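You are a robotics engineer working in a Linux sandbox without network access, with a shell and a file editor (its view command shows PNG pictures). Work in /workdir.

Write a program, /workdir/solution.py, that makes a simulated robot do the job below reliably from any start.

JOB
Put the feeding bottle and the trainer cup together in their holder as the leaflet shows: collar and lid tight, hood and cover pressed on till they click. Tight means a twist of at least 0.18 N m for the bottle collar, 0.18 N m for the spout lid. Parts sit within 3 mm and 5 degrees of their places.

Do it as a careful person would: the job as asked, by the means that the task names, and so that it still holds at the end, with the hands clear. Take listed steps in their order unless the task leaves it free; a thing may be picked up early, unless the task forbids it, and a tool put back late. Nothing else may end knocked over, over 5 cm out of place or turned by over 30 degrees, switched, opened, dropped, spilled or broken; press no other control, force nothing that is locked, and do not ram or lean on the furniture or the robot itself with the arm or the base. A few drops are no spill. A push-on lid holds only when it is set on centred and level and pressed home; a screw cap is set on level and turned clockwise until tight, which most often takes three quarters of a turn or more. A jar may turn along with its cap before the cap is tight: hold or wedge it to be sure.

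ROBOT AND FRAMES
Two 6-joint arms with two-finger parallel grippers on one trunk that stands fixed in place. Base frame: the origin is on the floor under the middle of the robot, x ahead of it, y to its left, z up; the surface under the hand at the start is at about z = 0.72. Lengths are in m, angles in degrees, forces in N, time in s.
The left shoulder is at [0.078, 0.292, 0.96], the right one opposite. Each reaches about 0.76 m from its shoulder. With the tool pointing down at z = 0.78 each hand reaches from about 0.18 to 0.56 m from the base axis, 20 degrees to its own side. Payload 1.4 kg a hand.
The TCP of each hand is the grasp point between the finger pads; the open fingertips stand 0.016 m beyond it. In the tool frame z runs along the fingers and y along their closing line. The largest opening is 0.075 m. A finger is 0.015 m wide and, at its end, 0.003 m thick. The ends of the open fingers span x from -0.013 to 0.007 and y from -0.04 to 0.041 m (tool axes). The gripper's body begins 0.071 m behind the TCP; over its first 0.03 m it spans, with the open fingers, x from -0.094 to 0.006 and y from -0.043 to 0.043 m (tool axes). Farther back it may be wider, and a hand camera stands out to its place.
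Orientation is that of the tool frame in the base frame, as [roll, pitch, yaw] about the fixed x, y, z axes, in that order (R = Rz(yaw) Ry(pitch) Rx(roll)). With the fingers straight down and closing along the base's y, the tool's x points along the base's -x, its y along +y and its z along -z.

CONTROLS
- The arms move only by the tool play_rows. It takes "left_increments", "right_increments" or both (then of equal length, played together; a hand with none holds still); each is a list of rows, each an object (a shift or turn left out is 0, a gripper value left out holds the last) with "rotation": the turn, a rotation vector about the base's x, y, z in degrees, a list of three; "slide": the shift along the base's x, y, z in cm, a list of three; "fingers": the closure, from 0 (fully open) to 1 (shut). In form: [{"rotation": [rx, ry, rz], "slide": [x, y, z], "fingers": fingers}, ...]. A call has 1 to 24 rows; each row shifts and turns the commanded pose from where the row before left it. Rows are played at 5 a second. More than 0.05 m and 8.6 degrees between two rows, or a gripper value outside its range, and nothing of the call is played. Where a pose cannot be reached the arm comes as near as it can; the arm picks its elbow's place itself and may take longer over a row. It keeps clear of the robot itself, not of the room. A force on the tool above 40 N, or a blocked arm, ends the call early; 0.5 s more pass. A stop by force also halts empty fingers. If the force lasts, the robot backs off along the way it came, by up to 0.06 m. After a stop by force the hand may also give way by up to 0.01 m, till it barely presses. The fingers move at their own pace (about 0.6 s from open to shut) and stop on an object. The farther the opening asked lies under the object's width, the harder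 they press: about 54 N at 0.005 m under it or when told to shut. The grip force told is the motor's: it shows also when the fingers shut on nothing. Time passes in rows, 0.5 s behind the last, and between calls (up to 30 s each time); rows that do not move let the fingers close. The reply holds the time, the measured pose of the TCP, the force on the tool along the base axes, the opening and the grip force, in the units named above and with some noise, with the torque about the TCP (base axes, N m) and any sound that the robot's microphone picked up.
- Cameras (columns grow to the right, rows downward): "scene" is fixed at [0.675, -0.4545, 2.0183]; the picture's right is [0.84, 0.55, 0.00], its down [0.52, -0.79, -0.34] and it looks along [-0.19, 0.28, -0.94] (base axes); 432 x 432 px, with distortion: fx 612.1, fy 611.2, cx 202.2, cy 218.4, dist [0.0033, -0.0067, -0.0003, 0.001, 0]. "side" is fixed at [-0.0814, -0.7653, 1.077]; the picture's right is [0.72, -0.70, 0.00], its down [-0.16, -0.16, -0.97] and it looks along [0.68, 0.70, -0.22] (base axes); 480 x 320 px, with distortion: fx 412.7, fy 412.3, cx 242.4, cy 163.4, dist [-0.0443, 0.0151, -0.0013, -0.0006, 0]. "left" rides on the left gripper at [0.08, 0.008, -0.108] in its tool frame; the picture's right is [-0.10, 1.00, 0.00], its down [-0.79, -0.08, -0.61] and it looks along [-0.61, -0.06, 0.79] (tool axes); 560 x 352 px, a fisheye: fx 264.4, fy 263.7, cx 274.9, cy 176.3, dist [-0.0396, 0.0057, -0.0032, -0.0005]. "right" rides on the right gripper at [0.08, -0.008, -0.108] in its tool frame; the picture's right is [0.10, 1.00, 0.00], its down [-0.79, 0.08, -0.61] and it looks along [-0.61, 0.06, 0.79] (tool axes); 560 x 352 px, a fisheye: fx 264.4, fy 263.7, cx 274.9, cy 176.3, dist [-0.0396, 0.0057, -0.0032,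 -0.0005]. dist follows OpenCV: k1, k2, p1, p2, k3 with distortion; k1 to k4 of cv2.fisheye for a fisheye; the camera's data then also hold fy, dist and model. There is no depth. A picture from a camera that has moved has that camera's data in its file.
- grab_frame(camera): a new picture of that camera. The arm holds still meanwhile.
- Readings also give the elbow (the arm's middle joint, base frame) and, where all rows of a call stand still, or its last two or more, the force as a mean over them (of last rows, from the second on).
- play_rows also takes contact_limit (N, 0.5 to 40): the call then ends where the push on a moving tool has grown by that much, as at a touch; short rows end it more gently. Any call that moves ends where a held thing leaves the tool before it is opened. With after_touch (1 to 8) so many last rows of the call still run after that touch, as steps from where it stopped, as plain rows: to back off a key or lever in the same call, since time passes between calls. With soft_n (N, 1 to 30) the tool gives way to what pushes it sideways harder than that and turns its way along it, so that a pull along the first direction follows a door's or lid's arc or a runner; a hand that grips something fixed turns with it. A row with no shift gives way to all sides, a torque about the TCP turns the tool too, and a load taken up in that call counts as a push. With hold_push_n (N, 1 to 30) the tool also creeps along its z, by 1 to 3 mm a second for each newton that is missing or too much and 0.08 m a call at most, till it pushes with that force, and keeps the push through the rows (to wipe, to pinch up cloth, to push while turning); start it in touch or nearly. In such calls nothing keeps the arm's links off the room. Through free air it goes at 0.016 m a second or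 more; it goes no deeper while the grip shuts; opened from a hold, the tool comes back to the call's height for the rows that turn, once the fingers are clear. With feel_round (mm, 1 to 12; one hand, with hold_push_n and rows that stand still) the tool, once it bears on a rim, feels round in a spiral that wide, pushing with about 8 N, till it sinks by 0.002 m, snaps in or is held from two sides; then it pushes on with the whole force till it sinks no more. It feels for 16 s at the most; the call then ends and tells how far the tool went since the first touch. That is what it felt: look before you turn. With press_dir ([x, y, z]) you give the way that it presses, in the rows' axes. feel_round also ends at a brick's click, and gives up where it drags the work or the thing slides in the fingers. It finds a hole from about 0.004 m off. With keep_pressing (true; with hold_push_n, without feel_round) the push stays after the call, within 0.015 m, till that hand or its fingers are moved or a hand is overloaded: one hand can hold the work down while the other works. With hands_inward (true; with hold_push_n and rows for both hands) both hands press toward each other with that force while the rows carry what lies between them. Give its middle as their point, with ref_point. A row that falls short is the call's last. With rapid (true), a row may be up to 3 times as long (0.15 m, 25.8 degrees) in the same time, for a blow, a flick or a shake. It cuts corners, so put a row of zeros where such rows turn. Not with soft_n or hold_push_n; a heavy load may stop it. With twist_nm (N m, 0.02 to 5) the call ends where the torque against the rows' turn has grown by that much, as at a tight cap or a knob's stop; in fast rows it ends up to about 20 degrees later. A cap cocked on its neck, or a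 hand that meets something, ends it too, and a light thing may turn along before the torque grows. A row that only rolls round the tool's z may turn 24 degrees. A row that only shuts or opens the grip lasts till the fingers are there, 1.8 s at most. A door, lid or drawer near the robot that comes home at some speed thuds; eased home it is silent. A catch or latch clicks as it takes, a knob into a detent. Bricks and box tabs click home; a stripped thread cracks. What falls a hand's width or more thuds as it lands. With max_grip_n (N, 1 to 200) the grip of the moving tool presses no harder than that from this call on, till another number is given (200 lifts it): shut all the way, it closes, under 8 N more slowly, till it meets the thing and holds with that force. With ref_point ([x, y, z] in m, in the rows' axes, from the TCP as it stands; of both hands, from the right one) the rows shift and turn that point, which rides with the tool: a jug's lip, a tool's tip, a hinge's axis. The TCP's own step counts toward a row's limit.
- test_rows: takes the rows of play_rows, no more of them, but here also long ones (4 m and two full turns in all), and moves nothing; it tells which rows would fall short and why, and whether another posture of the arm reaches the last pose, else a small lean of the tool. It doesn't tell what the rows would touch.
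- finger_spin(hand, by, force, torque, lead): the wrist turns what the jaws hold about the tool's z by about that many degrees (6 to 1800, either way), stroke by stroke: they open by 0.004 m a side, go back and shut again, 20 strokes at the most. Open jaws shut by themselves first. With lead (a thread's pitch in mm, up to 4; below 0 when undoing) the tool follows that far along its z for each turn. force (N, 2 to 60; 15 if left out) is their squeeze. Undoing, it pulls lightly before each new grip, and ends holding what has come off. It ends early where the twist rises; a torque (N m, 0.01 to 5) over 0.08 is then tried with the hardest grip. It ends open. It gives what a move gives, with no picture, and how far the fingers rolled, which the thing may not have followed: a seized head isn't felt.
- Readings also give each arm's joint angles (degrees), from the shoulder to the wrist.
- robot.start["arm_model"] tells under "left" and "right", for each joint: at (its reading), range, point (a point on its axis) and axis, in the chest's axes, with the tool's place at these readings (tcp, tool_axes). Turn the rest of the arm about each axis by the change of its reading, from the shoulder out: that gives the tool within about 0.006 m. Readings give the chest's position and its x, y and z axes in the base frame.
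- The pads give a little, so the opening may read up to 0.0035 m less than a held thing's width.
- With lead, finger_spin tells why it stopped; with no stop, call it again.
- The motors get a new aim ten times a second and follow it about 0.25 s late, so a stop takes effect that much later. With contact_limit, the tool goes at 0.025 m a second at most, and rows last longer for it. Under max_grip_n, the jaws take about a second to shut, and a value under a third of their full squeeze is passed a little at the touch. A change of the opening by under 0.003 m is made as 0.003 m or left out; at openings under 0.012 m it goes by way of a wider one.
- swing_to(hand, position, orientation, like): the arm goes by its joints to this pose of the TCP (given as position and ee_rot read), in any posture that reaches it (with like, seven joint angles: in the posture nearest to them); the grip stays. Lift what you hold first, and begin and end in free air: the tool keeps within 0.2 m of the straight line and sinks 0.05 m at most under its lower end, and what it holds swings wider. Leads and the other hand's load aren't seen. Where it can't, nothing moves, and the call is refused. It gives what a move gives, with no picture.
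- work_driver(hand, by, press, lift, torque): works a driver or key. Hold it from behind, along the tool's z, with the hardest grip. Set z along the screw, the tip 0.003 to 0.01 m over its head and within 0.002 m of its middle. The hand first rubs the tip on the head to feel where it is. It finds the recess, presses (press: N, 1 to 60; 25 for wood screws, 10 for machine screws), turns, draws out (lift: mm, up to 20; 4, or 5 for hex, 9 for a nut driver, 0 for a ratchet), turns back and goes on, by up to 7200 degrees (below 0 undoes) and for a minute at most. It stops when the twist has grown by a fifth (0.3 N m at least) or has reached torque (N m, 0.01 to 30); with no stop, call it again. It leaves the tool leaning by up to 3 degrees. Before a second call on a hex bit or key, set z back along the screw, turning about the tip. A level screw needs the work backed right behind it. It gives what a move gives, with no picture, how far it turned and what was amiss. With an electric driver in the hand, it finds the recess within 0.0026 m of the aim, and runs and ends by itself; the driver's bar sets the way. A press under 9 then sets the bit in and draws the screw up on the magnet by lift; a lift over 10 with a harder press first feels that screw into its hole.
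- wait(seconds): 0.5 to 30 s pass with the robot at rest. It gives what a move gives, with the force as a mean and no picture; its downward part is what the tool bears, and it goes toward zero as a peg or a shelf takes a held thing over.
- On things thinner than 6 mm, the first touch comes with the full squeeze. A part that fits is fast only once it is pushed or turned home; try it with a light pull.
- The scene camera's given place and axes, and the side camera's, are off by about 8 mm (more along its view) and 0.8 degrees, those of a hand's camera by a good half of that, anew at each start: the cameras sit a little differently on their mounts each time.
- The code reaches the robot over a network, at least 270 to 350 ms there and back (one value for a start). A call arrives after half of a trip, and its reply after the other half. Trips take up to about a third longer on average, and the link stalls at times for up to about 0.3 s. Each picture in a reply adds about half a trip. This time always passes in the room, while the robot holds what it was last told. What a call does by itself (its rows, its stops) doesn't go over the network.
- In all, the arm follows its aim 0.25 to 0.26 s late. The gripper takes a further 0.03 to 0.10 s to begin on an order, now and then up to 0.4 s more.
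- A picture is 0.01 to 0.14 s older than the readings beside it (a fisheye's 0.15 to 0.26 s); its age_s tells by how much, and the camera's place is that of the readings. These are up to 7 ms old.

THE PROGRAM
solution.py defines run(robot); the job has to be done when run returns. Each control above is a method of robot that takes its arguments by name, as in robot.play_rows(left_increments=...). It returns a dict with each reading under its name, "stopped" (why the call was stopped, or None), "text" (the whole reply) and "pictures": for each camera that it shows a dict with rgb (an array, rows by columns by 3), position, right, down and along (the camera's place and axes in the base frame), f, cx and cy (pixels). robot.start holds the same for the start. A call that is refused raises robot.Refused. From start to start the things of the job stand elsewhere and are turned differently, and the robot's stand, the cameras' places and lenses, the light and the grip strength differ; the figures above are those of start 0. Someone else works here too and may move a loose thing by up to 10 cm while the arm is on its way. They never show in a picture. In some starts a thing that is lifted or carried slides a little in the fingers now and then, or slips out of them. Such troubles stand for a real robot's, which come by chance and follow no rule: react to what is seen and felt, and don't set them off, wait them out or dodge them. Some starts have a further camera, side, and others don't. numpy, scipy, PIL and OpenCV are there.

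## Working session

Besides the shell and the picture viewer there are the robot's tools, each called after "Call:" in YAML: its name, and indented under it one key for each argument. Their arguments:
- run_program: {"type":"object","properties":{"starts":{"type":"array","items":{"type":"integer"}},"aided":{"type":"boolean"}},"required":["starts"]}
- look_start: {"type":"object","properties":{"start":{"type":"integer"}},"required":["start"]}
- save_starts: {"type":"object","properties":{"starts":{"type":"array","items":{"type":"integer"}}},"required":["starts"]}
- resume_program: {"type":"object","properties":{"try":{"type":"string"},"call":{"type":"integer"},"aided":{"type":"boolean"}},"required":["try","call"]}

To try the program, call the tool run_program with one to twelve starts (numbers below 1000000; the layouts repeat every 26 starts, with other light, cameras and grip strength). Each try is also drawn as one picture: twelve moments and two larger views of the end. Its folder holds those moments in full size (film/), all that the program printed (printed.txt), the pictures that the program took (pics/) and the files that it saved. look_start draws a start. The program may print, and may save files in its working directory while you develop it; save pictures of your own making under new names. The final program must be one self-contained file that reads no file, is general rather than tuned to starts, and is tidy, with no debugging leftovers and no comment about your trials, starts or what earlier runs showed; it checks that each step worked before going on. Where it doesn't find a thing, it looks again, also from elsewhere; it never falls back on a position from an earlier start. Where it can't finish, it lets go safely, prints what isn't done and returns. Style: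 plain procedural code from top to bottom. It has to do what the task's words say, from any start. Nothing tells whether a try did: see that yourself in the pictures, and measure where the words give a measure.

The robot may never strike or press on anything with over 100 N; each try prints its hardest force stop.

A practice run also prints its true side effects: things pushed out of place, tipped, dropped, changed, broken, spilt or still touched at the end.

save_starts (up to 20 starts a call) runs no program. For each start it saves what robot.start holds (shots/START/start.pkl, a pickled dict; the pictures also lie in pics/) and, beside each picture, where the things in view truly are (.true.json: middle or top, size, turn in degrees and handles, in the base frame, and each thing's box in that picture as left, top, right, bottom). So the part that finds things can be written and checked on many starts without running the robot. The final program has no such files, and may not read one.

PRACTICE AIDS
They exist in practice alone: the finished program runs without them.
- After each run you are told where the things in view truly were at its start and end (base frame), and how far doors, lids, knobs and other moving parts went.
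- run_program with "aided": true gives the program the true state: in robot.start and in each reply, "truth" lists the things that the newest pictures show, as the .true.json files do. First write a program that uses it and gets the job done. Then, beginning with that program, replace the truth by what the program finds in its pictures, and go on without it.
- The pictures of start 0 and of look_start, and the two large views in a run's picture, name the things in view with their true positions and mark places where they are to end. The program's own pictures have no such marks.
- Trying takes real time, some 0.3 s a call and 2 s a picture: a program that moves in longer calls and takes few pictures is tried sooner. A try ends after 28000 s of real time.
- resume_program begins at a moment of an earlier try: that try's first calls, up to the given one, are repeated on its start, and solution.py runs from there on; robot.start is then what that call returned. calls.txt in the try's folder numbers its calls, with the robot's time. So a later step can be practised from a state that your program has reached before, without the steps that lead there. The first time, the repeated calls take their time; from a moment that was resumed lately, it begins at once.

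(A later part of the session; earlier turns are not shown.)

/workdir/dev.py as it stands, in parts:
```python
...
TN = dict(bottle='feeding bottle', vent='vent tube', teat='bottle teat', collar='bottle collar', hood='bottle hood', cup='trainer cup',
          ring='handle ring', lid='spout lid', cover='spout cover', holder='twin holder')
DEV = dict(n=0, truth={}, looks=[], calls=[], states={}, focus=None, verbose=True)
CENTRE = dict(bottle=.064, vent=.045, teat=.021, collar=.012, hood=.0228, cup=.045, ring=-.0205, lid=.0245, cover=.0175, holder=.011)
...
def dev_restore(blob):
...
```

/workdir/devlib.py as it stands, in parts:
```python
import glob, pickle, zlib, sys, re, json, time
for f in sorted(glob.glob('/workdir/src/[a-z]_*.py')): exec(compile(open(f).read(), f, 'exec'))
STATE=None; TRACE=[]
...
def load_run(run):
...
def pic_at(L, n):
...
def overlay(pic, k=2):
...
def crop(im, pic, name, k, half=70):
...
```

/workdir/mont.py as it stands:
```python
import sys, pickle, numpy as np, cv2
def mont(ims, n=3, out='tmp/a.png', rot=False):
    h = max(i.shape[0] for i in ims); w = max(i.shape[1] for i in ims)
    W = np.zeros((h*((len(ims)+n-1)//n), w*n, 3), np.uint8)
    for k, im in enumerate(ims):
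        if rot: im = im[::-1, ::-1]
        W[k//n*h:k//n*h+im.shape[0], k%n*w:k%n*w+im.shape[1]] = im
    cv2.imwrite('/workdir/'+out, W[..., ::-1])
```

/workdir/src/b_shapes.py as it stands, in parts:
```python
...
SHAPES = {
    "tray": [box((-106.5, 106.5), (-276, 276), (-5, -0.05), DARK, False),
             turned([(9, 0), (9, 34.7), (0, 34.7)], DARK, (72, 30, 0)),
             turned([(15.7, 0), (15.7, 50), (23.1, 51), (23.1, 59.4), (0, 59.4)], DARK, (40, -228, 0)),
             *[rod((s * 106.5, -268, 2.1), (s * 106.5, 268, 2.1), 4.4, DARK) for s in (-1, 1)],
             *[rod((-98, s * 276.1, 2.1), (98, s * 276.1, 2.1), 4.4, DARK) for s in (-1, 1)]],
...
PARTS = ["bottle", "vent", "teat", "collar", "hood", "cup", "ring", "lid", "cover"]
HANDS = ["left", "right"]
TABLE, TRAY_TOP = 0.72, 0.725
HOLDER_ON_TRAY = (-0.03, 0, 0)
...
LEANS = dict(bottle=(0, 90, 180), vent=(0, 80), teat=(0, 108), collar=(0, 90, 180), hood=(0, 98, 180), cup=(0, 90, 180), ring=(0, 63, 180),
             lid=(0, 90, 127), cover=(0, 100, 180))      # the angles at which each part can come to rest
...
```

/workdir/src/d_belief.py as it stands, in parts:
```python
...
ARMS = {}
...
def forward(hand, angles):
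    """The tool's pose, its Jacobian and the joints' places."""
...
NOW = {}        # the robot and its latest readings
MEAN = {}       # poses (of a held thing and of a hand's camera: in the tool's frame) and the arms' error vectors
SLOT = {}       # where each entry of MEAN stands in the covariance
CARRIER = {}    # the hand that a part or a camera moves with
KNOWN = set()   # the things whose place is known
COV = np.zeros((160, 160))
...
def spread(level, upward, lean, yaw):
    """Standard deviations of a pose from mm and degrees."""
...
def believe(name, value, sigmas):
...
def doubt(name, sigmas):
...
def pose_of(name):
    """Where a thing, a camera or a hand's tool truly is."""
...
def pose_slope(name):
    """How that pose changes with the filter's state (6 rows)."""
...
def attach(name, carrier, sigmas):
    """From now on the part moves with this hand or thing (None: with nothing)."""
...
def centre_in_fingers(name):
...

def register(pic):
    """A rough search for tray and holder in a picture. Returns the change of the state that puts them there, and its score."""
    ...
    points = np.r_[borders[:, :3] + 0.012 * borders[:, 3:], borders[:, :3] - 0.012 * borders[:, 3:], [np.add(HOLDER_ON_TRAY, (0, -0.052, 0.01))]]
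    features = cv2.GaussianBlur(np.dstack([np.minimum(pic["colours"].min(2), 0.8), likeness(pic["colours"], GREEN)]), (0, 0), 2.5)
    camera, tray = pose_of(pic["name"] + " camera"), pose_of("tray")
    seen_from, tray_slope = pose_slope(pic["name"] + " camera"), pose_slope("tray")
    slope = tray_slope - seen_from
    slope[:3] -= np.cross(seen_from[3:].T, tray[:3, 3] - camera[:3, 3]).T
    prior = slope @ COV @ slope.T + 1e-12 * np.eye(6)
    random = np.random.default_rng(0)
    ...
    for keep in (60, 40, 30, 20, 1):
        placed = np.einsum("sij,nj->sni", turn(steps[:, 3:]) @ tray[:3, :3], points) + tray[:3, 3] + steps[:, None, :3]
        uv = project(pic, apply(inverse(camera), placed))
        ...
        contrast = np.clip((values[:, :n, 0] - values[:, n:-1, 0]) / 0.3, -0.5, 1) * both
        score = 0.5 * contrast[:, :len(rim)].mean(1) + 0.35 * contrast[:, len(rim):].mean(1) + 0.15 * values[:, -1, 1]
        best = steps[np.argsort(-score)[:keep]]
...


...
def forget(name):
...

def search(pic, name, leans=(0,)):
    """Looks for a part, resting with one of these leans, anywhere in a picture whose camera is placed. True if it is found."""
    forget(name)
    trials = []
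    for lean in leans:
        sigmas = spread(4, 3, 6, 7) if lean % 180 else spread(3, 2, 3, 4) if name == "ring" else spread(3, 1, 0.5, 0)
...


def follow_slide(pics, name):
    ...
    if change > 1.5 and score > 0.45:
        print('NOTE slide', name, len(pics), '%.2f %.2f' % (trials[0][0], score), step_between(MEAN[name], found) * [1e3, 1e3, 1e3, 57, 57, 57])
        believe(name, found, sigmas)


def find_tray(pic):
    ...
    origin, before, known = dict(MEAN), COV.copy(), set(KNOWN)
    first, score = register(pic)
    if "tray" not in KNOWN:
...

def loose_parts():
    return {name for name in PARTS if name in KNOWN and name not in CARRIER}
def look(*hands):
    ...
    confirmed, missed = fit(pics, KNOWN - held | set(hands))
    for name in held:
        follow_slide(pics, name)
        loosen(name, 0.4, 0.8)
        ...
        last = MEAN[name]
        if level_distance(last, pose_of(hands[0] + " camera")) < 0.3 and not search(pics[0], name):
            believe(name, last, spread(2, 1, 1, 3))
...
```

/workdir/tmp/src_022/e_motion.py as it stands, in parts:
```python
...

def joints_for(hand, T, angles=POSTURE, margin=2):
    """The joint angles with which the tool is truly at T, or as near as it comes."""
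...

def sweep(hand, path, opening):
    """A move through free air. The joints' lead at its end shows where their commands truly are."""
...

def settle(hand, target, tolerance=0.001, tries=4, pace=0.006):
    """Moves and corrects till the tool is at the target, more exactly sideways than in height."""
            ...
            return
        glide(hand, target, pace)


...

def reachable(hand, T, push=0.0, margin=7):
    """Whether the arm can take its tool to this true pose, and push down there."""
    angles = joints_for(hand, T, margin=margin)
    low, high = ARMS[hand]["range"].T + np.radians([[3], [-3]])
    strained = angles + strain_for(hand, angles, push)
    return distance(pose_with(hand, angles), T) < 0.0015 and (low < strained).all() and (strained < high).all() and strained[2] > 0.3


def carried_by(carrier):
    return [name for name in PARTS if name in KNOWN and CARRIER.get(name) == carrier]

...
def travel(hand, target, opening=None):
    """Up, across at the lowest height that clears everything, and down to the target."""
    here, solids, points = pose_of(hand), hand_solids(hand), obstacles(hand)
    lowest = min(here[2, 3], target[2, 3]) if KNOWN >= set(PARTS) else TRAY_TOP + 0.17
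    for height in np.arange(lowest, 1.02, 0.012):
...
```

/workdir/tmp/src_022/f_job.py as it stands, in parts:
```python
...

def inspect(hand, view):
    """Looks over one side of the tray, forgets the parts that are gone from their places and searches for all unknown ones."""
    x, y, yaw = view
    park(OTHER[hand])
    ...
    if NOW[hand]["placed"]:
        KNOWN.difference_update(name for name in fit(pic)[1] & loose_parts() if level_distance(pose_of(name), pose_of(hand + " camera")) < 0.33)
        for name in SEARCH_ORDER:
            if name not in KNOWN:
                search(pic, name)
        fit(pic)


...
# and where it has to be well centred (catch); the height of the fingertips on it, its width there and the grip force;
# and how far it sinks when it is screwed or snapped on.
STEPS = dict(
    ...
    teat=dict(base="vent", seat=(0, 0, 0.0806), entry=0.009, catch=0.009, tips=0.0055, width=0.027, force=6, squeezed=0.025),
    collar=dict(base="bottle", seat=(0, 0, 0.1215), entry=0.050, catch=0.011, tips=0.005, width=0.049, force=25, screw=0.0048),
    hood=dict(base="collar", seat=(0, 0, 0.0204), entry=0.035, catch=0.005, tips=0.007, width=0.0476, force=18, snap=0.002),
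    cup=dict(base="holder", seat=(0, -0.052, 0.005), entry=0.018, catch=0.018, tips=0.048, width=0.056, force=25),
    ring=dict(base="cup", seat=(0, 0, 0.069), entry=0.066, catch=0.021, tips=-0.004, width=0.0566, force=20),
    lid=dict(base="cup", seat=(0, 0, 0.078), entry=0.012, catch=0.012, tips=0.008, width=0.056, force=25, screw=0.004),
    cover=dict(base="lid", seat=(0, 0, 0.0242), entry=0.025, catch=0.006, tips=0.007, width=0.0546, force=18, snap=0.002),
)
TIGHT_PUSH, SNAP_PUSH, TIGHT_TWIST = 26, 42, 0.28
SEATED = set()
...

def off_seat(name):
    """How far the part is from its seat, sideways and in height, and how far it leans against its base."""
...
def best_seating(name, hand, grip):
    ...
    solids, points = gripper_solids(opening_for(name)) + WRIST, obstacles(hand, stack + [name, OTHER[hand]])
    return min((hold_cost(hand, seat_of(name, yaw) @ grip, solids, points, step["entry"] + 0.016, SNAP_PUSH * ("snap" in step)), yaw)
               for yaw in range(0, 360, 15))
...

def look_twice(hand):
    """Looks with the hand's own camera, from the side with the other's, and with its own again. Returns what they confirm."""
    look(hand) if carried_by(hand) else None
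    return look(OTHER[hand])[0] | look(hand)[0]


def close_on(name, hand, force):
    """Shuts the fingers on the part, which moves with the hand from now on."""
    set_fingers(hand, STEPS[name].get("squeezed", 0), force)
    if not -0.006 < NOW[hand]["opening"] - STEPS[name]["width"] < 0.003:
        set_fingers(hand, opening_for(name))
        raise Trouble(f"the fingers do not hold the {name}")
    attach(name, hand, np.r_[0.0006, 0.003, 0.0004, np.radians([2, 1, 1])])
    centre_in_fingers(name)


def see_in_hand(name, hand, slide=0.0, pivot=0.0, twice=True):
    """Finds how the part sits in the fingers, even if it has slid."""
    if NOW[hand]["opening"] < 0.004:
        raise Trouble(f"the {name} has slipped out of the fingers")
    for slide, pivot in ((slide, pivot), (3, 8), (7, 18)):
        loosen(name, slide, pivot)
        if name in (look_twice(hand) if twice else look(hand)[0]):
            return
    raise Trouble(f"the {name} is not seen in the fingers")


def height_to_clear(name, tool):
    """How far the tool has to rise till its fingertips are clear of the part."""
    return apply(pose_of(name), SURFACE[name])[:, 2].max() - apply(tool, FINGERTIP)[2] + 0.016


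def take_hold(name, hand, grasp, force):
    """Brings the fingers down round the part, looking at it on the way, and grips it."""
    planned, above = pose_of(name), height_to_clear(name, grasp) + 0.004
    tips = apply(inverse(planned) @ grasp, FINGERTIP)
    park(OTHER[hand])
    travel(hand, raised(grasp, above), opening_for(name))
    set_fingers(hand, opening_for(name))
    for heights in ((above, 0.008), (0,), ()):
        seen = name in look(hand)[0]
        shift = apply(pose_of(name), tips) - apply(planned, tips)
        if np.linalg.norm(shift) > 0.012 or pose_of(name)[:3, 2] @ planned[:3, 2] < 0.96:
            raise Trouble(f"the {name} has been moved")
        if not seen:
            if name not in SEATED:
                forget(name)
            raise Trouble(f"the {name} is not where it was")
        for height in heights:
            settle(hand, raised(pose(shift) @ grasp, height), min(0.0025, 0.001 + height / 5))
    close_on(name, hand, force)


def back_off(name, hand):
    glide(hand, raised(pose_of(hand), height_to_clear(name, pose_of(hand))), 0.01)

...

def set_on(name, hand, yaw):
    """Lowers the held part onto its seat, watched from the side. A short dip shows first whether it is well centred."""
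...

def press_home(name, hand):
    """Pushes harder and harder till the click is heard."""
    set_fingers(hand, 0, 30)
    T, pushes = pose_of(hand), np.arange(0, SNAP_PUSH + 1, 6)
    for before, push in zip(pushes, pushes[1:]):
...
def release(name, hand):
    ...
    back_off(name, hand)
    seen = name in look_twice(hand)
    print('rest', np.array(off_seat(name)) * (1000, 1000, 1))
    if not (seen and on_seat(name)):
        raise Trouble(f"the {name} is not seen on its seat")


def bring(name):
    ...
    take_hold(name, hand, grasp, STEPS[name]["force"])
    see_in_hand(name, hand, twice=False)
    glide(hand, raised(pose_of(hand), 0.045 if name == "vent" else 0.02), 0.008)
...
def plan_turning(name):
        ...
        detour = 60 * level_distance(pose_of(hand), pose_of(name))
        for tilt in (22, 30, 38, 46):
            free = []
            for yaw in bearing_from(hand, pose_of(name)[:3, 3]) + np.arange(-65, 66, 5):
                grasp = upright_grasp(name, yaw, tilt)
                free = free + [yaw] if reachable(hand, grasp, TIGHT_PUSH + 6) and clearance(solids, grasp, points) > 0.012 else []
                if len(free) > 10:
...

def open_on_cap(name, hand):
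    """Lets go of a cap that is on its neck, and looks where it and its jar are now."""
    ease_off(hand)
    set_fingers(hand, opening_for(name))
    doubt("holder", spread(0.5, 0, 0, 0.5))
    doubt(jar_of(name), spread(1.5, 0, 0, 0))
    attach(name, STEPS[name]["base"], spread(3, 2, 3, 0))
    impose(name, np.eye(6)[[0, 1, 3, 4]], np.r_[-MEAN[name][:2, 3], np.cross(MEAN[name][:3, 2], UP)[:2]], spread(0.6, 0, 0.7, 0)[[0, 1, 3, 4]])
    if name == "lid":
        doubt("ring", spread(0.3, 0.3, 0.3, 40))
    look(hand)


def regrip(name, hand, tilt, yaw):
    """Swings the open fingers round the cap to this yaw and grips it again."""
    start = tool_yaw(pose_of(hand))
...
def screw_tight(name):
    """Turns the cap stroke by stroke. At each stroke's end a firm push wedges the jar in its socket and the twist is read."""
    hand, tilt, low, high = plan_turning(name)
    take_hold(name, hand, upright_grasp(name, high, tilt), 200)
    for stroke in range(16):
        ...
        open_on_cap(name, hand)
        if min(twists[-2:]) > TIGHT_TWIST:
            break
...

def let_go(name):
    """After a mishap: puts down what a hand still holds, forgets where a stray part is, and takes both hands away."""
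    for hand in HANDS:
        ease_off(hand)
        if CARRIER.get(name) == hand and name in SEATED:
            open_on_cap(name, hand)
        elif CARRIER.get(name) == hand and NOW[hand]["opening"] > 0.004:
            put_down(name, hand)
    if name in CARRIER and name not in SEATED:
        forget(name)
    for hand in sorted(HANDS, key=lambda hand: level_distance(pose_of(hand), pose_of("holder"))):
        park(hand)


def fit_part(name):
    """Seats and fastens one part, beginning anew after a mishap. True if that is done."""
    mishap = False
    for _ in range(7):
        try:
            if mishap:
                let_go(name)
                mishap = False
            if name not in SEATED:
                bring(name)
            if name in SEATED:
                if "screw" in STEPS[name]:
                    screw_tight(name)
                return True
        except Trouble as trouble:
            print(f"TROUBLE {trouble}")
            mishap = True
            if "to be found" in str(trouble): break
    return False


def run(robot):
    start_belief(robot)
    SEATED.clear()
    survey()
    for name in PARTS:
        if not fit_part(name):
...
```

```bash
cd /workdir && cat > /tmp/ed2.py <<'E'
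def edit(p, pairs):
    p = '/workdir/src/' + p; s = open(p).read()
    for a, b in pairs:
        if isinstance(a, tuple):
            i = s.index(a[0]); j = s.index(a[1], i) if a[1] else len(s); s = s[:i] + b + s[j:]
        else:
            assert a in s, a
            s = s.replace(a, b)
    open(p, 'w').write(s)
E
cp /tmp/ed2.py ed.py && cat > /tmp/ed3.py <<'E'
import sys; sys.path.insert(0, '/workdir')
from ed import edit
edit('d_belief.py', [
(('def register(pic)', '    features = cv2.GaussianBlur'), '''def register(pic, name):
    """A rough search for the holder, or for the tray with it. Returns the change of the state that puts it there, and its score."""
    rim = np.array([(s * 0.11, y, 0, s, 0, 0) for s in (-1, 1) for y in np.linspace(-0.27, 0.27, 14)]
                   + [(x, s * 0.28, 0, 0, s, 0) for s in (-1, 1) for x in np.linspace(-0.1, 0.1, 8)])
    plate = np.array([(s * 0.037, y, 0.004, -s, 0, 0) for s in (-1, 1) for y in np.linspace(-0.08, 0.08, 7)]
                     + [(x, s * 0.09, 0.004, 0, -s, 0) for s in (-1, 1) for x in (-0.025, 0, 0.025)])
    middle, rim_weight = (HOLDER_ON_TRAY, 0.5) if name == "tray" else ((0, 0, 0), 0)
    borders = np.r_[rim, plate + np.r_[middle, 0, 0, 0]]
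    points = np.r_[borders[:, :3] + 0.012 * borders[:, 3:], borders[:, :3] - 0.012 * borders[:, 3:], [np.add(middle, (0, -0.052, 0.01))]]
'''),
('''    camera, tray = pose_of(pic["name"] + " camera"), pose_of("tray")
    seen_from, tray_slope = pose_slope(pic["name"] + " camera"), pose_slope("tray")
    slope = tray_slope - seen_from
    slope[:3] -= np.cross(seen_from[3:].T, tray[:3, 3] - camera[:3, 3]).T
''', '''    camera, seen_from, T = pose_of(pic["name"] + " camera"), pose_slope(pic["name"] + " camera"), pose_of(name)
    slope = pose_slope(name) - seen_from
    slope[:3] -= np.cross(seen_from[3:].T, T[:3, 3] - camera[:3, 3]).T
'''),
('turn(steps[:, 3:]) @ tray[:3, :3], points) + tray[:3, 3]', 'turn(steps[:, 3:]) @ T[:3, :3], points) + T[:3, 3]'),
('score = 0.5 * contrast[:, :len(rim)]', 'score = rim_weight * contrast[:, :len(rim)]'),
('first, score = register(pic)', 'first, score = register(pic, "tray")'),
('def loose_parts():', '''def find_holder(pic):
    """Finds the holder again if it has been moved."""
    last, before, sigmas = MEAN["holder"], COV.copy(), spread(5, 0.5, 0.1, 4)
    believe("holder", last, spread(50, 0, 0, 20))
    moved = nudged(last, register(pic, "holder")[0][SLOT["holder"]])
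    COV[:] = before
    (unmoved, _), (share, found) = best_fit([pic], "holder", [last, moved], sigmas)
    if share > max(0.6, unmoved + 0.2):
        print('NOTE holder', unmoved, share, step_between(last, found))
        believe("holder", found, sigmas)


def loose_parts():'''),
('''    for name in held:
        follow_slide''', '''    if "holder" in missed:
        find_holder(pics[0])
    for name in held:
        follow_slide'''),
('not search(pics[0], name):', 'not search(pics[0], name, LEANS[name]):'),
('''def search(pic, name, leans=(0,)):
    """Looks for a part, resting with one of these leans, anywhere in a picture whose camera is placed. True if it is found."""
    forget(name)
    trials = []
''', '''def search(pic, name, leans=(0,), perches=()):
    """Looks in a picture for a part that rests anywhere with one of these leans, or is near one of these poses. True if it is found."""
    forget(name)
    sigmas = spread(2, 3, 4, 5)
    trials = [(share - 0.15, T, sigmas) for share, T in best_fit([pic], name, perches, sigmas)]
'''),
("        print('NOTE slide'", "        if change > 4: print('NOTE slide'"),
])
edit('e_motion.py', [
('def joints_for(hand, T, angles=POSTURE, margin=2):', 'def joints_for(hand, T, angles=POSTURE, margin=4):'),
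(('def sweep(', 'def settle'), '''def sweep(hand, path, opening=None):
    """A move through free air. What the joints fall short of its end shows where their commands truly are."""
    follow(hand, path, opening=opening)
    angles = NOW[hand]["angles"]
    short = joints_for(hand, path[-1], angles) - angles
    NOW[hand]["command"] = forward(hand, angles + lead_of(hand) - np.clip(0.5 * short, -0.5 * DEAD_BAND, 0.5 * DEAD_BAND))[0]


'''),
('def settle(hand, target, tolerance=0.001, tries=4, pace=0.006):', 'def settle(hand, target, tolerance=0.001, tries=4):'),
('        glide(hand, target, pace)\n', '        sweep(hand, line_to(hand, target, 0.006))\n'),
(('def reachable', 'def carried_by'), '''def reachable(hand, T, push=0.0, margin=7):
    """Whether the arm can take its tool to this true pose, and push down there without its command running too far ahead."""
    angles = joints_for(hand, T, margin=margin)
    low, high = ARMS[hand]["range"].T + np.radians([[3], [-3]])
    strained = angles + strain_for(hand, angles, push)
    ahead = np.linalg.norm(forward(hand, strained)[0][:3, 3] - forward(hand, angles)[0][:3, 3])
    return distance(pose_with(hand, angles), T) < 0.0015 and (low < strained).all() and (strained < high).all() and ahead < 0.135


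'''),
('''    here, solids, points = pose_of(hand), hand_solids(hand), obstacles(hand)
''', '''    here, target = pose_of(hand), pose_with(hand, joints_for(hand, target))
    solids, points = hand_solids(hand), obstacles(hand)
'''),
])
edit('f_job.py', [
('def inspect(hand, view):', 'def inspect(hand, view, sought=None):'),
('''searches for all unknown ones."""''', '''searches for all unknown ones.
    The sought part may also be lying, or have dropped onto its seat."""'''),
('''        KNOWN.difference_update(name for name in fit(pic)[1] & loose_parts() if level_distance(pose_of(name), pose_of(hand + " camera")) < 0.33)
        for name in SEARCH_ORDER:
            if name not in KNOWN:
                search(pic, name)
        fit(pic)
''', '''        missed = fit([pic], KNOWN | {hand})[1]
        if "holder" in missed:
            find_holder(pic)
        KNOWN.difference_update(name for name in missed & loose_parts() if level_distance(pose_of(name), pose_of(hand + " camera")) < 0.33)
        for name in SEARCH_ORDER:
            if name not in KNOWN:
                search(pic, name, *((LEANS[name], perches_of(name)) if name == sought else ()))
        fit([pic], KNOWN | {hand})
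'''),
('            inspect(hand, view)\n    return name in KNOWN', '            inspect(hand, view, name)\n    return name in KNOWN'),
('TIGHT_PUSH, SNAP_PUSH, TIGHT_TWIST = 26, 42, 0.28', 'PUSH, HARDEST_PUSH, TIGHT_TWIST = 26, 42, 0.27'),
('seat=(0, 0, 0.069), entry=0.066, catch=0.021', 'seat=(0, 0, 0.068), entry=0.067, catch=0.022'),
('seat=(0, 0, 0.078), entry=0.012, catch=0.012, tips=0.008, width=0.056, force=25, screw=0.004', 'seat=(0, 0, 0.076), entry=0.014, catch=0.014, tips=0.008, width=0.056, force=25, screw=0.004'),
('screw=0.0048', 'screw=0.004'),
('def off_seat(name):', '''def perches_of(name):
    """Poses of a part that has dropped onto its seat or is caught above it."""
    yaws = range(0, 180, 15) if name == "ring" else [0]
    return [raised(seat_of(name, yaw), height) for yaw in yaws for height in (0, STEPS[name]["catch"])]


def off_seat(name):'''),
('SNAP_PUSH * ("snap" in step)', 'PUSH * ("snap" in step)'),
(('def look_twice', 'def height_to_clear'), '''def close_on(name, hand, force):
    """Shuts the fingers on the part. Unless it is a cap on its neck, it moves with the hand from now on."""
    set_fingers(hand, STEPS[name].get("squeezed", 0), force)
    if not -0.006 < NOW[hand]["opening"] - STEPS[name]["width"] < 0.003:
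        set_fingers(hand, opening_for(name))
        SEATED.discard(name)
        forget(name)
        raise Trouble(f"the fingers do not hold the {name}")
    if name not in SEATED:
        attach(name, hand, np.r_[0.0006, 0.003, 0.0004, np.radians([2, 1, 1])])
        centre_in_fingers(name)


def see_in_hand(name, hand, slide=0.0, pivot=0.0, watched=True):
    """Finds how the part sits in the fingers, with the hand's own camera and, where that is watching, the other hand's."""
    for slide, pivot in ((slide, pivot), (3, 8)):
        if NOW[hand]["opening"] < 0.004:
            raise Trouble(f"the {name} has slipped out of the fingers")
        loosen(name, slide, pivot)
        if name in look(*[hand, OTHER[hand]][:1 + watched]):
            return
    raise Trouble(f"the {name} is not seen in the fingers")


'''),
(('def take_hold', 'def back_off'), '''def take_hold(name, hand, grasp, force):
    """Brings the fingers round the part, looking at it on the way, and grips it. A lying part is approached along the fingers."""
    planned = pose_of(name)
    back, tips = UP if lean_of(planned) < 25 else -grasp[:3, 2], apply(inverse(planned) @ grasp, FINGERTIP)
    above = (height_to_clear(name, grasp) + 0.004) / back[2]
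    park(OTHER[hand])
    travel(hand, pose(above * back) @ grasp, opening_for(name))
    set_fingers(hand, opening_for(name))
    for heights in ((above, 0.008), (0,), ()):
        seen = look(hand) & ({name, jar_of(name)} if name in SEATED else {name})
        shift = apply(pose_of(name), tips) - apply(planned, tips)
        if np.linalg.norm(shift) > 0.012 or pose_of(name)[:3, 2] @ planned[:3, 2] < 0.96:
            raise Trouble(f"the {name} has been moved")
        if not seen:
            if name not in SEATED:
                forget(name)
            raise Trouble(f"the {name} is not where it was")
        for height in heights:
            settle(hand, pose(shift + height * back) @ grasp, min(0.0025, 0.001 + height / 5))
    close_on(name, hand, force)


'''),
(('def set_on', 'def press_home'), '''def hover_over_seat(name, hand, yaw):
    """Carries the part over its seat, and brings the other hand's camera to watch from the side."""
    step = STEPS[name]
    for _ in range(3):
        seat = seat_of(name)
        park(OTHER[hand])
        travel(hand, holding_pose(name, yaw, step["entry"] + 0.014))
        watch(OTHER[hand], seat[:3, 3] + (step["catch"] + step["tips"] * (name == "vent")) * UP, step["entry"] + 0.014)
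        see_in_hand(name, hand, 2, 3)
        if level_distance(seat, seat_of(name)) < 0.012:
            return
    raise Trouble(f"the seat of the {name} is not where it was")


def set_on(name, hand, yaw):
    """Lowers the held part onto its seat. Short dips, the later ones a little to each side, show when it is well centred."""
    entry, catch = STEPS[name]["entry"], STEPS[name]["catch"]
    hover_over_seat(name, hand, yaw)
    if entry > catch:
        settle(hand, holding_pose(name, yaw, entry + 0.005), 0.002)
        settle(hand, holding_pose(name, yaw, catch + 0.012), 0.002)
        see_in_hand(name, hand, 1, 2)
    for dip in range(8):
        aside = pose(yaw_turn(144 * dip) @ (0.0008 * (dip > 2), 0, 0))
        if not reachable(hand, holding_pose(name, yaw, catch), margin=4):
            raise Trouble(f"the {name} has turned in the fingers")
        settle(hand, aside @ holding_pose(name, yaw, catch + 0.005), 0.001)
        see_in_hand(name, hand)
        settle(hand, aside @ holding_pose(name, yaw, catch + 0.003), 0.0006, 5)
        glide(hand, aside @ holding_pose(name, yaw, catch - 0.005), 0.002)
        see_in_hand(name, hand, 1, 5)
        _, height, lean = off_seat(name)
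        print('dip %.1f %.1f' % (1000 * (height - catch), lean))
        if height < catch - 0.002 and lean < 5:
            break
        glide(hand, raised(pose_of(hand), 0.009), 0.003)
    else:
        raise Trouble(f"the {name} does not go on")
    glide(hand, holding_pose(name, yaw, 0.006 if name == "ring" else -0.002), 0.002)
    see_in_hand(name, hand, 1, 3)
    print('down', np.array(off_seat(name)) * (1000, 1000, 1))


'''),
('np.arange(0, SNAP_PUSH + 1, 6)', 'np.arange(0, HARDEST_PUSH + 1, 6)'),
('''    seen = name in look_twice(hand)
    print('rest', np.array(off_seat(name)) * (1000, 1000, 1))
    if not (seen and on_seat(name)):
        raise Trouble(f"the {name} is not seen on its seat")
''', '''    if name not in look(hand, OTHER[hand]) and name not in SEATED:
        forget(name)
        raise Trouble(f"the {name} is not seen on its seat")
    print('rest', np.array(off_seat(name)) * (1000, 1000, 1))
    if not on_seat(name):
        raise Trouble(f"the {name} does not sit right")
'''),
('twice=False', 'watched=False'),
('reachable(hand, grasp, TIGHT_PUSH + 6)', 'reachable(hand, grasp, PUSH)'),
('TIGHT_PUSH', 'PUSH'),
(('def open_on_cap', 'def regrip'), '''def open_on_cap(name, hand):
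    """Lets go of a cap that is on its neck, and looks where it and its jar are now."""
    ease_off(hand)
    set_fingers(hand, opening_for(name))
    doubt("holder", spread(0.5, 0, 0, 0.5))
    doubt(jar_of(name), spread(1.5, 0, 0, 0))
    sunk = np.clip(-off_seat(name)[1], 0, STEPS[name]["screw"])
    believe(name, pose(STEPS[name]["seat"] - sunk * UP), spread(0.6, 1.5, 0.7, 0))
    if name == "lid":
        doubt("ring", spread(0.3, 0.3, 0.3, 40))
    if not look(hand) & {name, jar_of(name)}:
        raise Trouble(f"the {name} is not seen between the fingers")


'''),
('if min(twists[-2:]) > TIGHT_TWIST:', 'if np.mean(twists) > TIGHT_TWIST:'),
('''    look(hand)
    print('rest', np.array(off_seat(name)) * (1000, 1000, 1))
''', '''    look(hand)
    print('rest', np.array(off_seat(name)) * (1000, 1000, 1))
    if not on_seat(name) or off_seat(name)[1] > -0.3 * STEPS[name]["screw"]:
        raise Trouble(f"the {name} has not gone down its thread")
'''),
(('def let_go', None), '''def let_go(name):
    """After a mishap: puts down what a hand still holds, opens the fingers and takes both hands away."""
    for hand in sorted(HANDS, key=lambda hand: level_distance(pose_of(hand), pose_of(name))):
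        ease_off(hand)
        if name in SEATED:
            set_fingers(hand, opening_for(name))
        elif CARRIER.get(name) == hand and NOW[hand]["opening"] > 0.004:
            put_down(name, hand)
        elif CARRIER.get(name) == hand:
            forget(name)
    if name in CARRIER and name not in SEATED:
        attach(name, None, spread(0.5, 0.5, 0.5, 0))
    for hand in sorted(HANDS, key=lambda hand: level_distance(pose_of(hand), pose_of("holder"))):
        park(hand)


def fit_part(name):
    """Seats and fastens one part, beginning anew after a mishap. True if that is done."""
    mishap = False
    for _ in range(10):
        try:
            if mishap:
                let_go(name)
                mishap = False
            if name not in SEATED:
                bring(name)
            if name in SEATED:
                if "screw" in STEPS[name]:
                    screw_tight(name)
                return True
        except Trouble as trouble:
            print(f"TROUBLE {trouble}")
            mishap = True
            if "to be found" in str(trouble): break
    return False


def run(robot):
    start_belief(robot)
    SEATED.clear()
    survey()
    for name in PARTS:
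        if not fit_part(name):
            break
    for hand in HANDS:
        park(hand)
'''),
])
E
python3 /tmp/ed3.py && cat t9.py && grep -n "cover=" src/f_job.py
```

```text
from devlib import *
import devlib
for run in sys.argv[1:]:
    L = load_run(run)
    done=set()
    for n in sorted(L['states']):
        if n < 20 or n%3: continue
        dev_restore(L['states'][n])
        if not KNOWN >= set(PARTS) or any(CARRIER.get(p) in HANDS for p in PARTS): continue
        name = next((p for p in PARTS if p not in CARRIER), None)
        if name is None or name in done: continue
        done.add(name); t=time.time()
        try:
            hand, g = plan_grasp(name); t=time.time()-t
            c = best_seating(name, hand, inverse(pose_of(name)) @ g)
            print('     seat cost %.1f yaw %.0f  %.1fs' % (c[0], tool_yaw(seat_of(name, c[1]) @ inverse(pose_of(name)) @ g), t))
        except Trouble as e: print(e)
        if name in ('hood', 'cover'): plan_turning(STEPS[name]['base'])
68:    cover=dict(base="lid", seat=(0, 0, 0.0242), entry=0.025, catch=0.006, tips=0.007, width=0.0546, force=18, snap=0.002),
```

```bash
cd /workdir && python3 - <<'E'
from ed import edit
edit('e_motion.py', [('''        sweep(hand, line_to(hand, target, 0.006))
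''', '''        sweep(hand, line_to(hand, target, 0.006))
    if np.linalg.norm(pose_of(hand)[:3, 3] - target[:3, 3]) > 0.008:
        raise Trouble(f"the {hand} hand does not get to its place")
''')])
E
ls shots/6 shots/6/pics; python3 -c "
import json;d=json.load(open('/workdir/shots/6/pics/000_scene.true.json'));print(str(d)[:900])"
```

```text
shots/6:
pics
start.pkl

shots/6/pics:
000_left.json
000_left.png
000_left.true.json
000_right.json
000_right.png
000_right.true.json
000_scene.json
000_scene.png
000_scene.true.json
000_side.json
000_side.png
000_side.true.json
{'time_s': 0.0, 'things': [{'name': 'feeding bottle', 'centre': [0.584, 0.168, 0.789], 'size': [0.052, 0.052, 0.128], 'yaw': -90.0, 'tilt': 0, 'foot_top_z': [0.725, 0.853], 'box': [158, 166, 176, 189]}, {'name': 'vent tube', 'centre': [0.604, 0.05, 0.77], 'size': [0.036, 0.036, 0.091], 'yaw': -90.0, 'tilt': 0, 'foot_top_z': [0.725, 0.816], 'box': [196, 172, 206, 183]}, {'name': 'bottle teat', 'centre': [0.482, 0.165, 0.746], 'size': [0.036, 0.036, 0.042], 'yaw': -90.0, 'tilt': 0, 'foot_top_z': [0.725, 0.767], 'box': [158, 204, 168, 214]}, {'name': 'trainer cup', 'centre': [0.588, -0.115, 0.77], 'size': [0.056, 0.056, 0.09], 'yaw': -90.0, 'tilt': 0, 'foot_top_z': [0.725, 0.815], 'box': [237, 184, 256, 204]}, {'name': 'handle ring', 'centre': [0.572, -0.208, 0.759], 'size': [0.124, 0.057, 0.052], 'yaw': 0.0, 'tilt': 0, 'foot_top_z': [0.733, 0.785], 'box': [264, 187, 282, 220]}, {'name': 'b
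```

```bash
cd /workdir && cat > t18.py <<'E'
# plans for every part from the true layout
from devlib import *
import io, contextlib
class R: pass
def setup(start):
    r = R(); r.start = pickle.load(open(f'shots/{start}/start.pkl', 'rb')); start_belief(r); SEATED.clear()
    T = {t['name']: t for c in ('left', 'right', 'scene') for t in json.load(open(f'shots/{start}/pics/000_{c}.true.json'))['things']}
    H = np.array(T['twin holder']['centre']); H[2] = TRAY_TOP
    OFF = dict(collar=(-20,228), teat=(-20,145), lid=(-20,-148), cover=(-38,-235), hood=(82,232), bottle=(82,148), vent=(102,30), cup=(86,-135), ring=(70,-228))
    MEAN['holder'] = pose(H); MEAN['tray'] = pose(H - HOLDER_ON_TRAY); KNOWN.update(SHAPES)
    for n in PARTS:
        t = T.get(TN[n]); c = np.array(t['centre']) - CENTRE[n]*UP if t else H + np.r_[OFF[n], 55*(n == 'ring')]/1000
        MEAN[n] = pose(c, yaw_turn(t['yaw'] if t else 0))
    for h in HANDS:
        NOW[h]['read'] = tool_pose(np.array([0.33, H[1] + 0.35 * SIDE[h], 0.94]), -42 * SIDE[h], 22)
    return H
def seat(n):
    MEAN[n] = seat_of(n, 90); attach(n, STEPS[n]['base'], np.zeros(6)); SEATED.add(n)
if __name__ == '__main__':
  for start in map(int, sys.argv[1:]):
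    H = setup(start); out = []
    for n in PARTS:
        buf = io.StringIO()
        try:
            with contextlib.redirect_stdout(buf):
                hand, g = plan_grasp(n); c = best_seating(n, hand, inverse(pose_of(n)) @ g)
            out.append('%s %s%d/%d/%.1f' % (n[:3], hand[0], round(tilt_of(g)), round(tool_yaw(g)), c[0]))
        except Trouble as e: out.append(f'!!{e}')
        seat(n)
        if 'screw' in STEPS[n]:
            try:
                with contextlib.redirect_stdout(buf): h, t, lo, hi = plan_turning(n)
                out.append('T%s%d/%d' % (h[0], t, hi - lo))
            except Trouble as e: out.append(f'!!{e}')
    print(start, H[:2], *out, flush=True)
E
(python3 t18.py 0 1 2 3 4 5 6 7 8 9 10 > tmp/o1.txt 2>&1 & python3 t18.py 11 12 13 14 15 16 17 18 19 20 > tmp/o2.txt 2>&1; wait); cat tmp/o1.txt tmp/o2.txt
```

```text
0 [ 0.45 -0.03] bot l22/-15/0.1 ven r30/30/0.1 tea l22/0/0.1 col l22/-60/0.1 Tl22/130 hoo l22/-60/0.1 cup r22/15/1.2 rin r22/0/1.1 lid r30/30/0.4 Tr22/49 cov r22/15/0.4
1 [0.45 0.02] bot l22/-15/0.0 ven l30/-45/0.0 tea l22/0/0.0 col l22/-60/0.0 Tl22/130 hoo l22/-60/0.0 cup r22/15/1.4 rin r22/-54/1.3 lid r30/30/0.3 Tr22/55 cov r22/15/0.3
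Traceback (most recent call last):
  File "/workdir/t18.py", line 21, in <module>
    H = setup(start); out = []
  File "/workdir/t18.py", line 8, in setup
    H = np.array(T['twin holder']['centre']); H[2] = TRAY_TOP
                 ~^^^^^^^^^^^^^^^
KeyError: 'twin holder'
11 [0.45 0.02] bot l22/-15/0.0 ven l30/-45/0.0 tea l22/0/0.0 col l22/-60/0.0 Tl22/130 hoo l22/-60/0.0 cup r22/15/1.4 rin r22/0/1.3 lid r30/30/0.3 Tr22/54 cov r22/15/0.3
12 [0.5  0.02] bot l30/-15/0.1 ven l38/-45/0.1 tea l22/0/0.1 col l22/-60/0.1 Tl22/130 hoo l22/-60/0.1 cup r30/30/0.8 rin r22/0/1.2 lid r30/30/0.3 Tr22/50 cov r22/15/0.3
13 [0.45 0.07] bot l22/-15/0.1 ven l22/-30/0.1 tea l22/0/0.1 col l22/-60/0.1 Tl22/130 hoo l22/-60/0.1 cup r30/30/0.6 rin r30/15/0.5 lid r30/30/0.1 Tr22/59 cov r22/30/0.1
14 [0.45 0.07] bot l22/-15/0.1 ven l22/-30/0.1 tea l22/0/0.1 col l22/-60/0.1 Tl22/130 hoo l22/-60/0.1 cup r30/30/0.6 rin r30/58/0.5 lid r30/30/0.2 Tr22/60 cov r22/30/0.1
Traceback (most recent call last):
  File "/workdir/t18.py", line 21, in <module>
    H = setup(start); out = []
  File "/workdir/t18.py", line 8, in setup
    H = np.array(T['twin holder']['centre']); H[2] = TRAY_TOP
                 ~^^^^^^^^^^^^^^^
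KeyError: 'twin holder'
```

```bash
cd /workdir && python3 - <<'E'
from ed import edit
edit('f_job.py', [
('''# and how far it sinks when it is screwed or snapped on.''', '''# how far it sinks when it is screwed or snapped on, and the push that this takes.'''),
('force=25, screw=0.004),\n    hood', 'force=25, screw=0.004, push=26),\n    hood'),
('force=25, screw=0.004),\n    cover', 'force=25, screw=0.004, push=22),\n    cover'),
('force=18, snap=0.002),\n    cup', 'force=18, snap=0.002, push=28),\n    cup'),
('force=18, snap=0.002),\n)', 'force=18, snap=0.002, push=26),\n)'),
('PUSH, HARDEST_PUSH, TIGHT_TWIST = 26, 42, 0.27', 'HARDEST_PUSH, TIGHT_TWIST = 42, 0.27'),
('PUSH * ("snap" in step)', 'step["push"] if "snap" in step else 0'),
('reachable(hand, grasp, PUSH)', 'reachable(hand, grasp, STEPS[name]["push"])'),
('np.linspace(10, PUSH, 4)', 'np.linspace(10, push, 4)'),
('12)], PUSH)', '12)], push)'),
('''    hand, tilt, low, high = plan_turning(name)
''', '''    (hand, tilt, low, high), push = plan_turning(name), STEPS[name]["push"]
'''),
('for tilt in (22, 30, 38, 46):\n            free', 'for tilt in (22, 26, 30, 38):\n            free'),
])
s = open('t18.py').read()
s = s.replace("    H = np.array(T['twin holder']['centre']); H[2] = TRAY_TOP\n", "")
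s = s.replace("    MEAN['holder'] = pose(H)", "    k = next(n for n in PARTS if TN[n] in T and n != 'ring'); H = np.r_[np.array(T[TN[k]]['centre'][:2]) - np.array(OFF[k])/1000, TRAY_TOP]\n    MEAN['holder'] = pose(H)")
open('t18.py','w').write(s)
E
(python3 t18.py 0 1 2 3 4 5 6 7 8 9 10 > tmp/o1.txt 2>&1 & python3 t18.py 11 12 13 14 15 16 17 18 19 20 > tmp/o2.txt 2>&1; wait); cat tmp/o1.txt tmp/o2.txt
```

```text
0 [ 0.45 -0.03] bot l22/-15/0.1 ven r30/30/0.1 tea l22/0/0.1 col l22/-60/0.1 Tl22/130 hoo l22/-60/0.1 cup r22/15/1.2 rin r22/0/1.1 lid r30/30/0.4 Tr26/115 cov r22/15/0.4
1 [0.45 0.02] bot l22/-15/0.0 ven l30/-45/0.0 tea l22/0/0.0 col l22/-60/0.0 Tl22/130 hoo l22/-60/0.0 cup r22/15/1.4 rin r22/-54/1.3 lid r30/30/0.3 Tr26/120 cov r22/15/0.3
2 [0.45 0.12] bot l22/0/0.1 ven l22/-45/0.1 tea l22/0/0.1 col l22/60/0.1 Tl22/130 hoo l22/60/0.1 cup r30/30/0.5 rin r30/15/0.4 lid r30/45/0.0 Tr26/125 cov l22/-45/0.6
3 [ 0.45 -0.03] bot l22/-15/0.1 ven r30/30/0.1 tea l22/0/0.1 col l22/-60/0.1 Tl22/130 hoo l22/-60/0.1 cup r22/15/1.2 rin r38/63/0.0 lid r30/30/0.4 Tr26/115 cov r22/15/0.4
4 [ 0.45 -0.03] bot l22/-15/0.1 ven r30/30/0.1 tea l22/0/0.1 col l22/-60/0.1 Tl22/130 hoo l22/-60/0.1 cup r22/15/1.2 rin r22/0/1.1 lid r30/30/0.4 Tr26/115 cov r22/15/0.4
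5 [0.45 0.07] bot l22/-15/0.1 ven l22/-30/0.1 tea l22/0/0.1 col l22/-60/0.1 Tl22/130 hoo l22/-60/0.1 cup r30/30/0.6 rin r30/54/0.5 lid r30/30/0.2 Tr26/125 cov r22/30/0.1
6 [0.5  0.02] bot l30/-15/0.1 ven l38/-45/0.1 tea l22/0/0.1 col l22/-60/0.1 Tl22/130 hoo l22/-60/0.1 cup r30/30/0.8 rin r22/0/1.2 lid r30/30/0.3 Tr26/115 cov r22/15/0.3
7 [0.5  0.02] bot l30/-15/0.1 ven l38/-45/0.1 tea l22/0/0.1 col l22/-60/0.1 Tl22/130 hoo l22/-60/0.1 cup r30/30/0.8 rin r22/0/1.2 lid r30/30/0.3 Tr26/115 cov r22/15/0.3
8 [0.45 0.07] bot l22/-15/0.1 ven l22/-30/0.1 tea l22/0/0.1 col l22/-60/0.1 Tl22/130 hoo l22/-60/0.1 cup r30/30/0.6 rin r30/15/0.5 lid r30/30/0.1 Tr26/125 cov r22/30/0.1
9 [ 0.45 -0.08] bot l22/-30/0.1 ven r30/30/0.1 tea l22/0/0.1 col l30/-60/0.1 Tl22/130 hoo l22/-60/1.3 cup r22/15/1.1 rin r22/0/1.0 lid r30/30/0.3 Tr26/105 cov r22/-45/0.2
10 [ 0.45 -0.03] bot l22/-15/0.1 ven r30/30/0.1 tea l22/0/0.1 col l22/-60/0.1 Tl22/130 hoo l22/-60/0.1 cup r22/15/1.2 rin r22/0/1.1 lid r30/30/0.4 Tr26/115 cov r22/15/0.4
11 [0.45 0.02] bot l22/-15/0.0 ven l30/-45/0.0 tea l22/0/0.0 col l22/-60/0.0 Tl22/130 hoo l22/-60/0.0 cup r22/15/1.4 rin r22/0/1.3 lid r30/30/0.3 Tr26/120 cov r22/15/0.3
12 [0.5  0.02] bot l30/-15/0.1 ven l38/-45/0.1 tea l22/0/0.1 col l22/-60/0.1 Tl22/130 hoo l22/-60/0.1 cup r30/30/0.8 rin r22/0/1.2 lid r30/30/0.3 Tr26/115 cov r22/15/0.3
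13 [0.45 0.07] bot l22/-15/0.1 ven l22/-30/0.1 tea l22/0/0.1 col l22/-60/0.1 Tl22/130 hoo l22/-60/0.1 cup r30/30/0.6 rin r30/15/0.5 lid r30/30/0.1 Tr26/125 cov r22/30/0.1
14 [0.45 0.07] bot l22/-15/0.1 ven l22/-30/0.1 tea l22/0/0.1 col l22/-60/0.1 Tl22/130 hoo l22/-60/0.1 cup r30/30/0.6 rin r30/58/0.5 lid r30/30/0.2 Tr26/125 cov r22/30/0.1
15 [ 0.45 -0.03] bot l22/-15/0.1 ven r30/30/0.1 tea l22/0/0.1 col l22/-60/0.1 Tl22/130 hoo l22/-60/0.1 cup r22/15/1.2 rin r22/0/1.1 lid r30/30/0.4 Tr26/115 cov r22/15/0.4
16 [0.45 0.02] bot l22/-15/0.0 ven l30/-45/0.0 tea l22/0/0.0 col l22/-60/0.0 Tl22/130 hoo l22/-60/0.0 cup r22/15/1.4 rin r22/-69/1.3 lid r30/30/0.3 Tr26/120 cov r22/15/0.3
17 [ 0.45 -0.03] bot l22/-15/0.1 ven r30/30/0.1 tea l22/0/0.1 col l22/-60/0.1 Tl22/130 hoo l22/-60/0.1 cup r22/15/1.2 rin r22/0/1.1 lid r30/30/0.4 Tr26/115 cov r22/15/0.4
18 [ 0.45 -0.03] bot l22/-15/0.1 ven r30/30/0.1 tea l22/0/0.1 col l22/-60/0.1 Tl22/130 hoo l22/-60/0.1 cup r22/15/1.2 rin r22/0/1.1 lid r30/30/0.4 Tr26/115 cov r22/15/0.4
19 [0.45 0.12] bot l22/0/0.1 ven l22/-45/0.1 tea l22/0/0.1 col l22/60/0.1 Tl22/130 hoo l22/60/0.1 cup r30/30/0.5 rin r30/15/0.4 lid r30/45/0.0 Tr26/125 cov l22/-45/0.6
20 [0.45 0.02] bot l22/-15/0.0 ven l30/-45/0.0 tea l22/0/0.0 col l22/-60/0.0 Tl22/130 hoo l22/-60/0.0 cup r22/15/1.4 rin r22/0/1.3 lid r30/30/0.3 Tr26/120 cov r22/15/0.3
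```

```bash
cd /workdir && cat > t19.py <<'E'
from devlib import *
DEV['verbose'] = False
ims = []
for run, name, first in (('022_start3', 'ring', 467), ('022_start14', 'ring', 451), ('022_start16', 'ring', 500), ('022_start6', 'vent', 180), ('022_start17', 'bottle', 85)):
    L = load_run(run); shown = 0
    for e in L['looks']:
        if e['n'] < first: continue
        T = {t['name']: t for t in e['truth']}; t = T.get(TN[name])
        dev_restore(L['states'][e['n']]); pic = pic_at(L, e['n']); t0 = time.time()
        ok = search(pic, name, LEANS[name], perches_of(name)); dt = time.time() - t0
        if ok or t:
            hp = T.get('twin holder'); ref = pose_of('holder')[:3, 3] + .011*UP - hp['centre'] if hp else 0
            print(run, e['n'], e['cam'][0], ok, '%.1fs' % dt, t and (t['centre'], t['tilt'], t['box']), ok and t and ((apply(pose_of(name), (0,0,CENTRE[name])) - ref - t['centre']) * 1000, round(lean_of(pose_of(name)))))
        if ok and shown < 3:
            shown += 1; ims.append(np.ascontiguousarray(crop(overlay(pic, 2), pic, name, 2, 80)[::-1, ::-1]))
mont(ims, 5)
E
python3 t19.py
```

```text
Traceback (most recent call last):
  File "/workdir/t19.py", line 13, in <module>
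    print(run, e['n'], e['cam'][0], ok, '%.1fs' % dt, t and (t['centre'], t['tilt'], t['box']), ok and t and ((apply(pose_of(name), (0,0,CENTRE[name])) - ref - t['centre']) * 1000, round(lean_of(pose_of(name)))))
                                                                                     ~^^^^^^^
KeyError: 'box'
```

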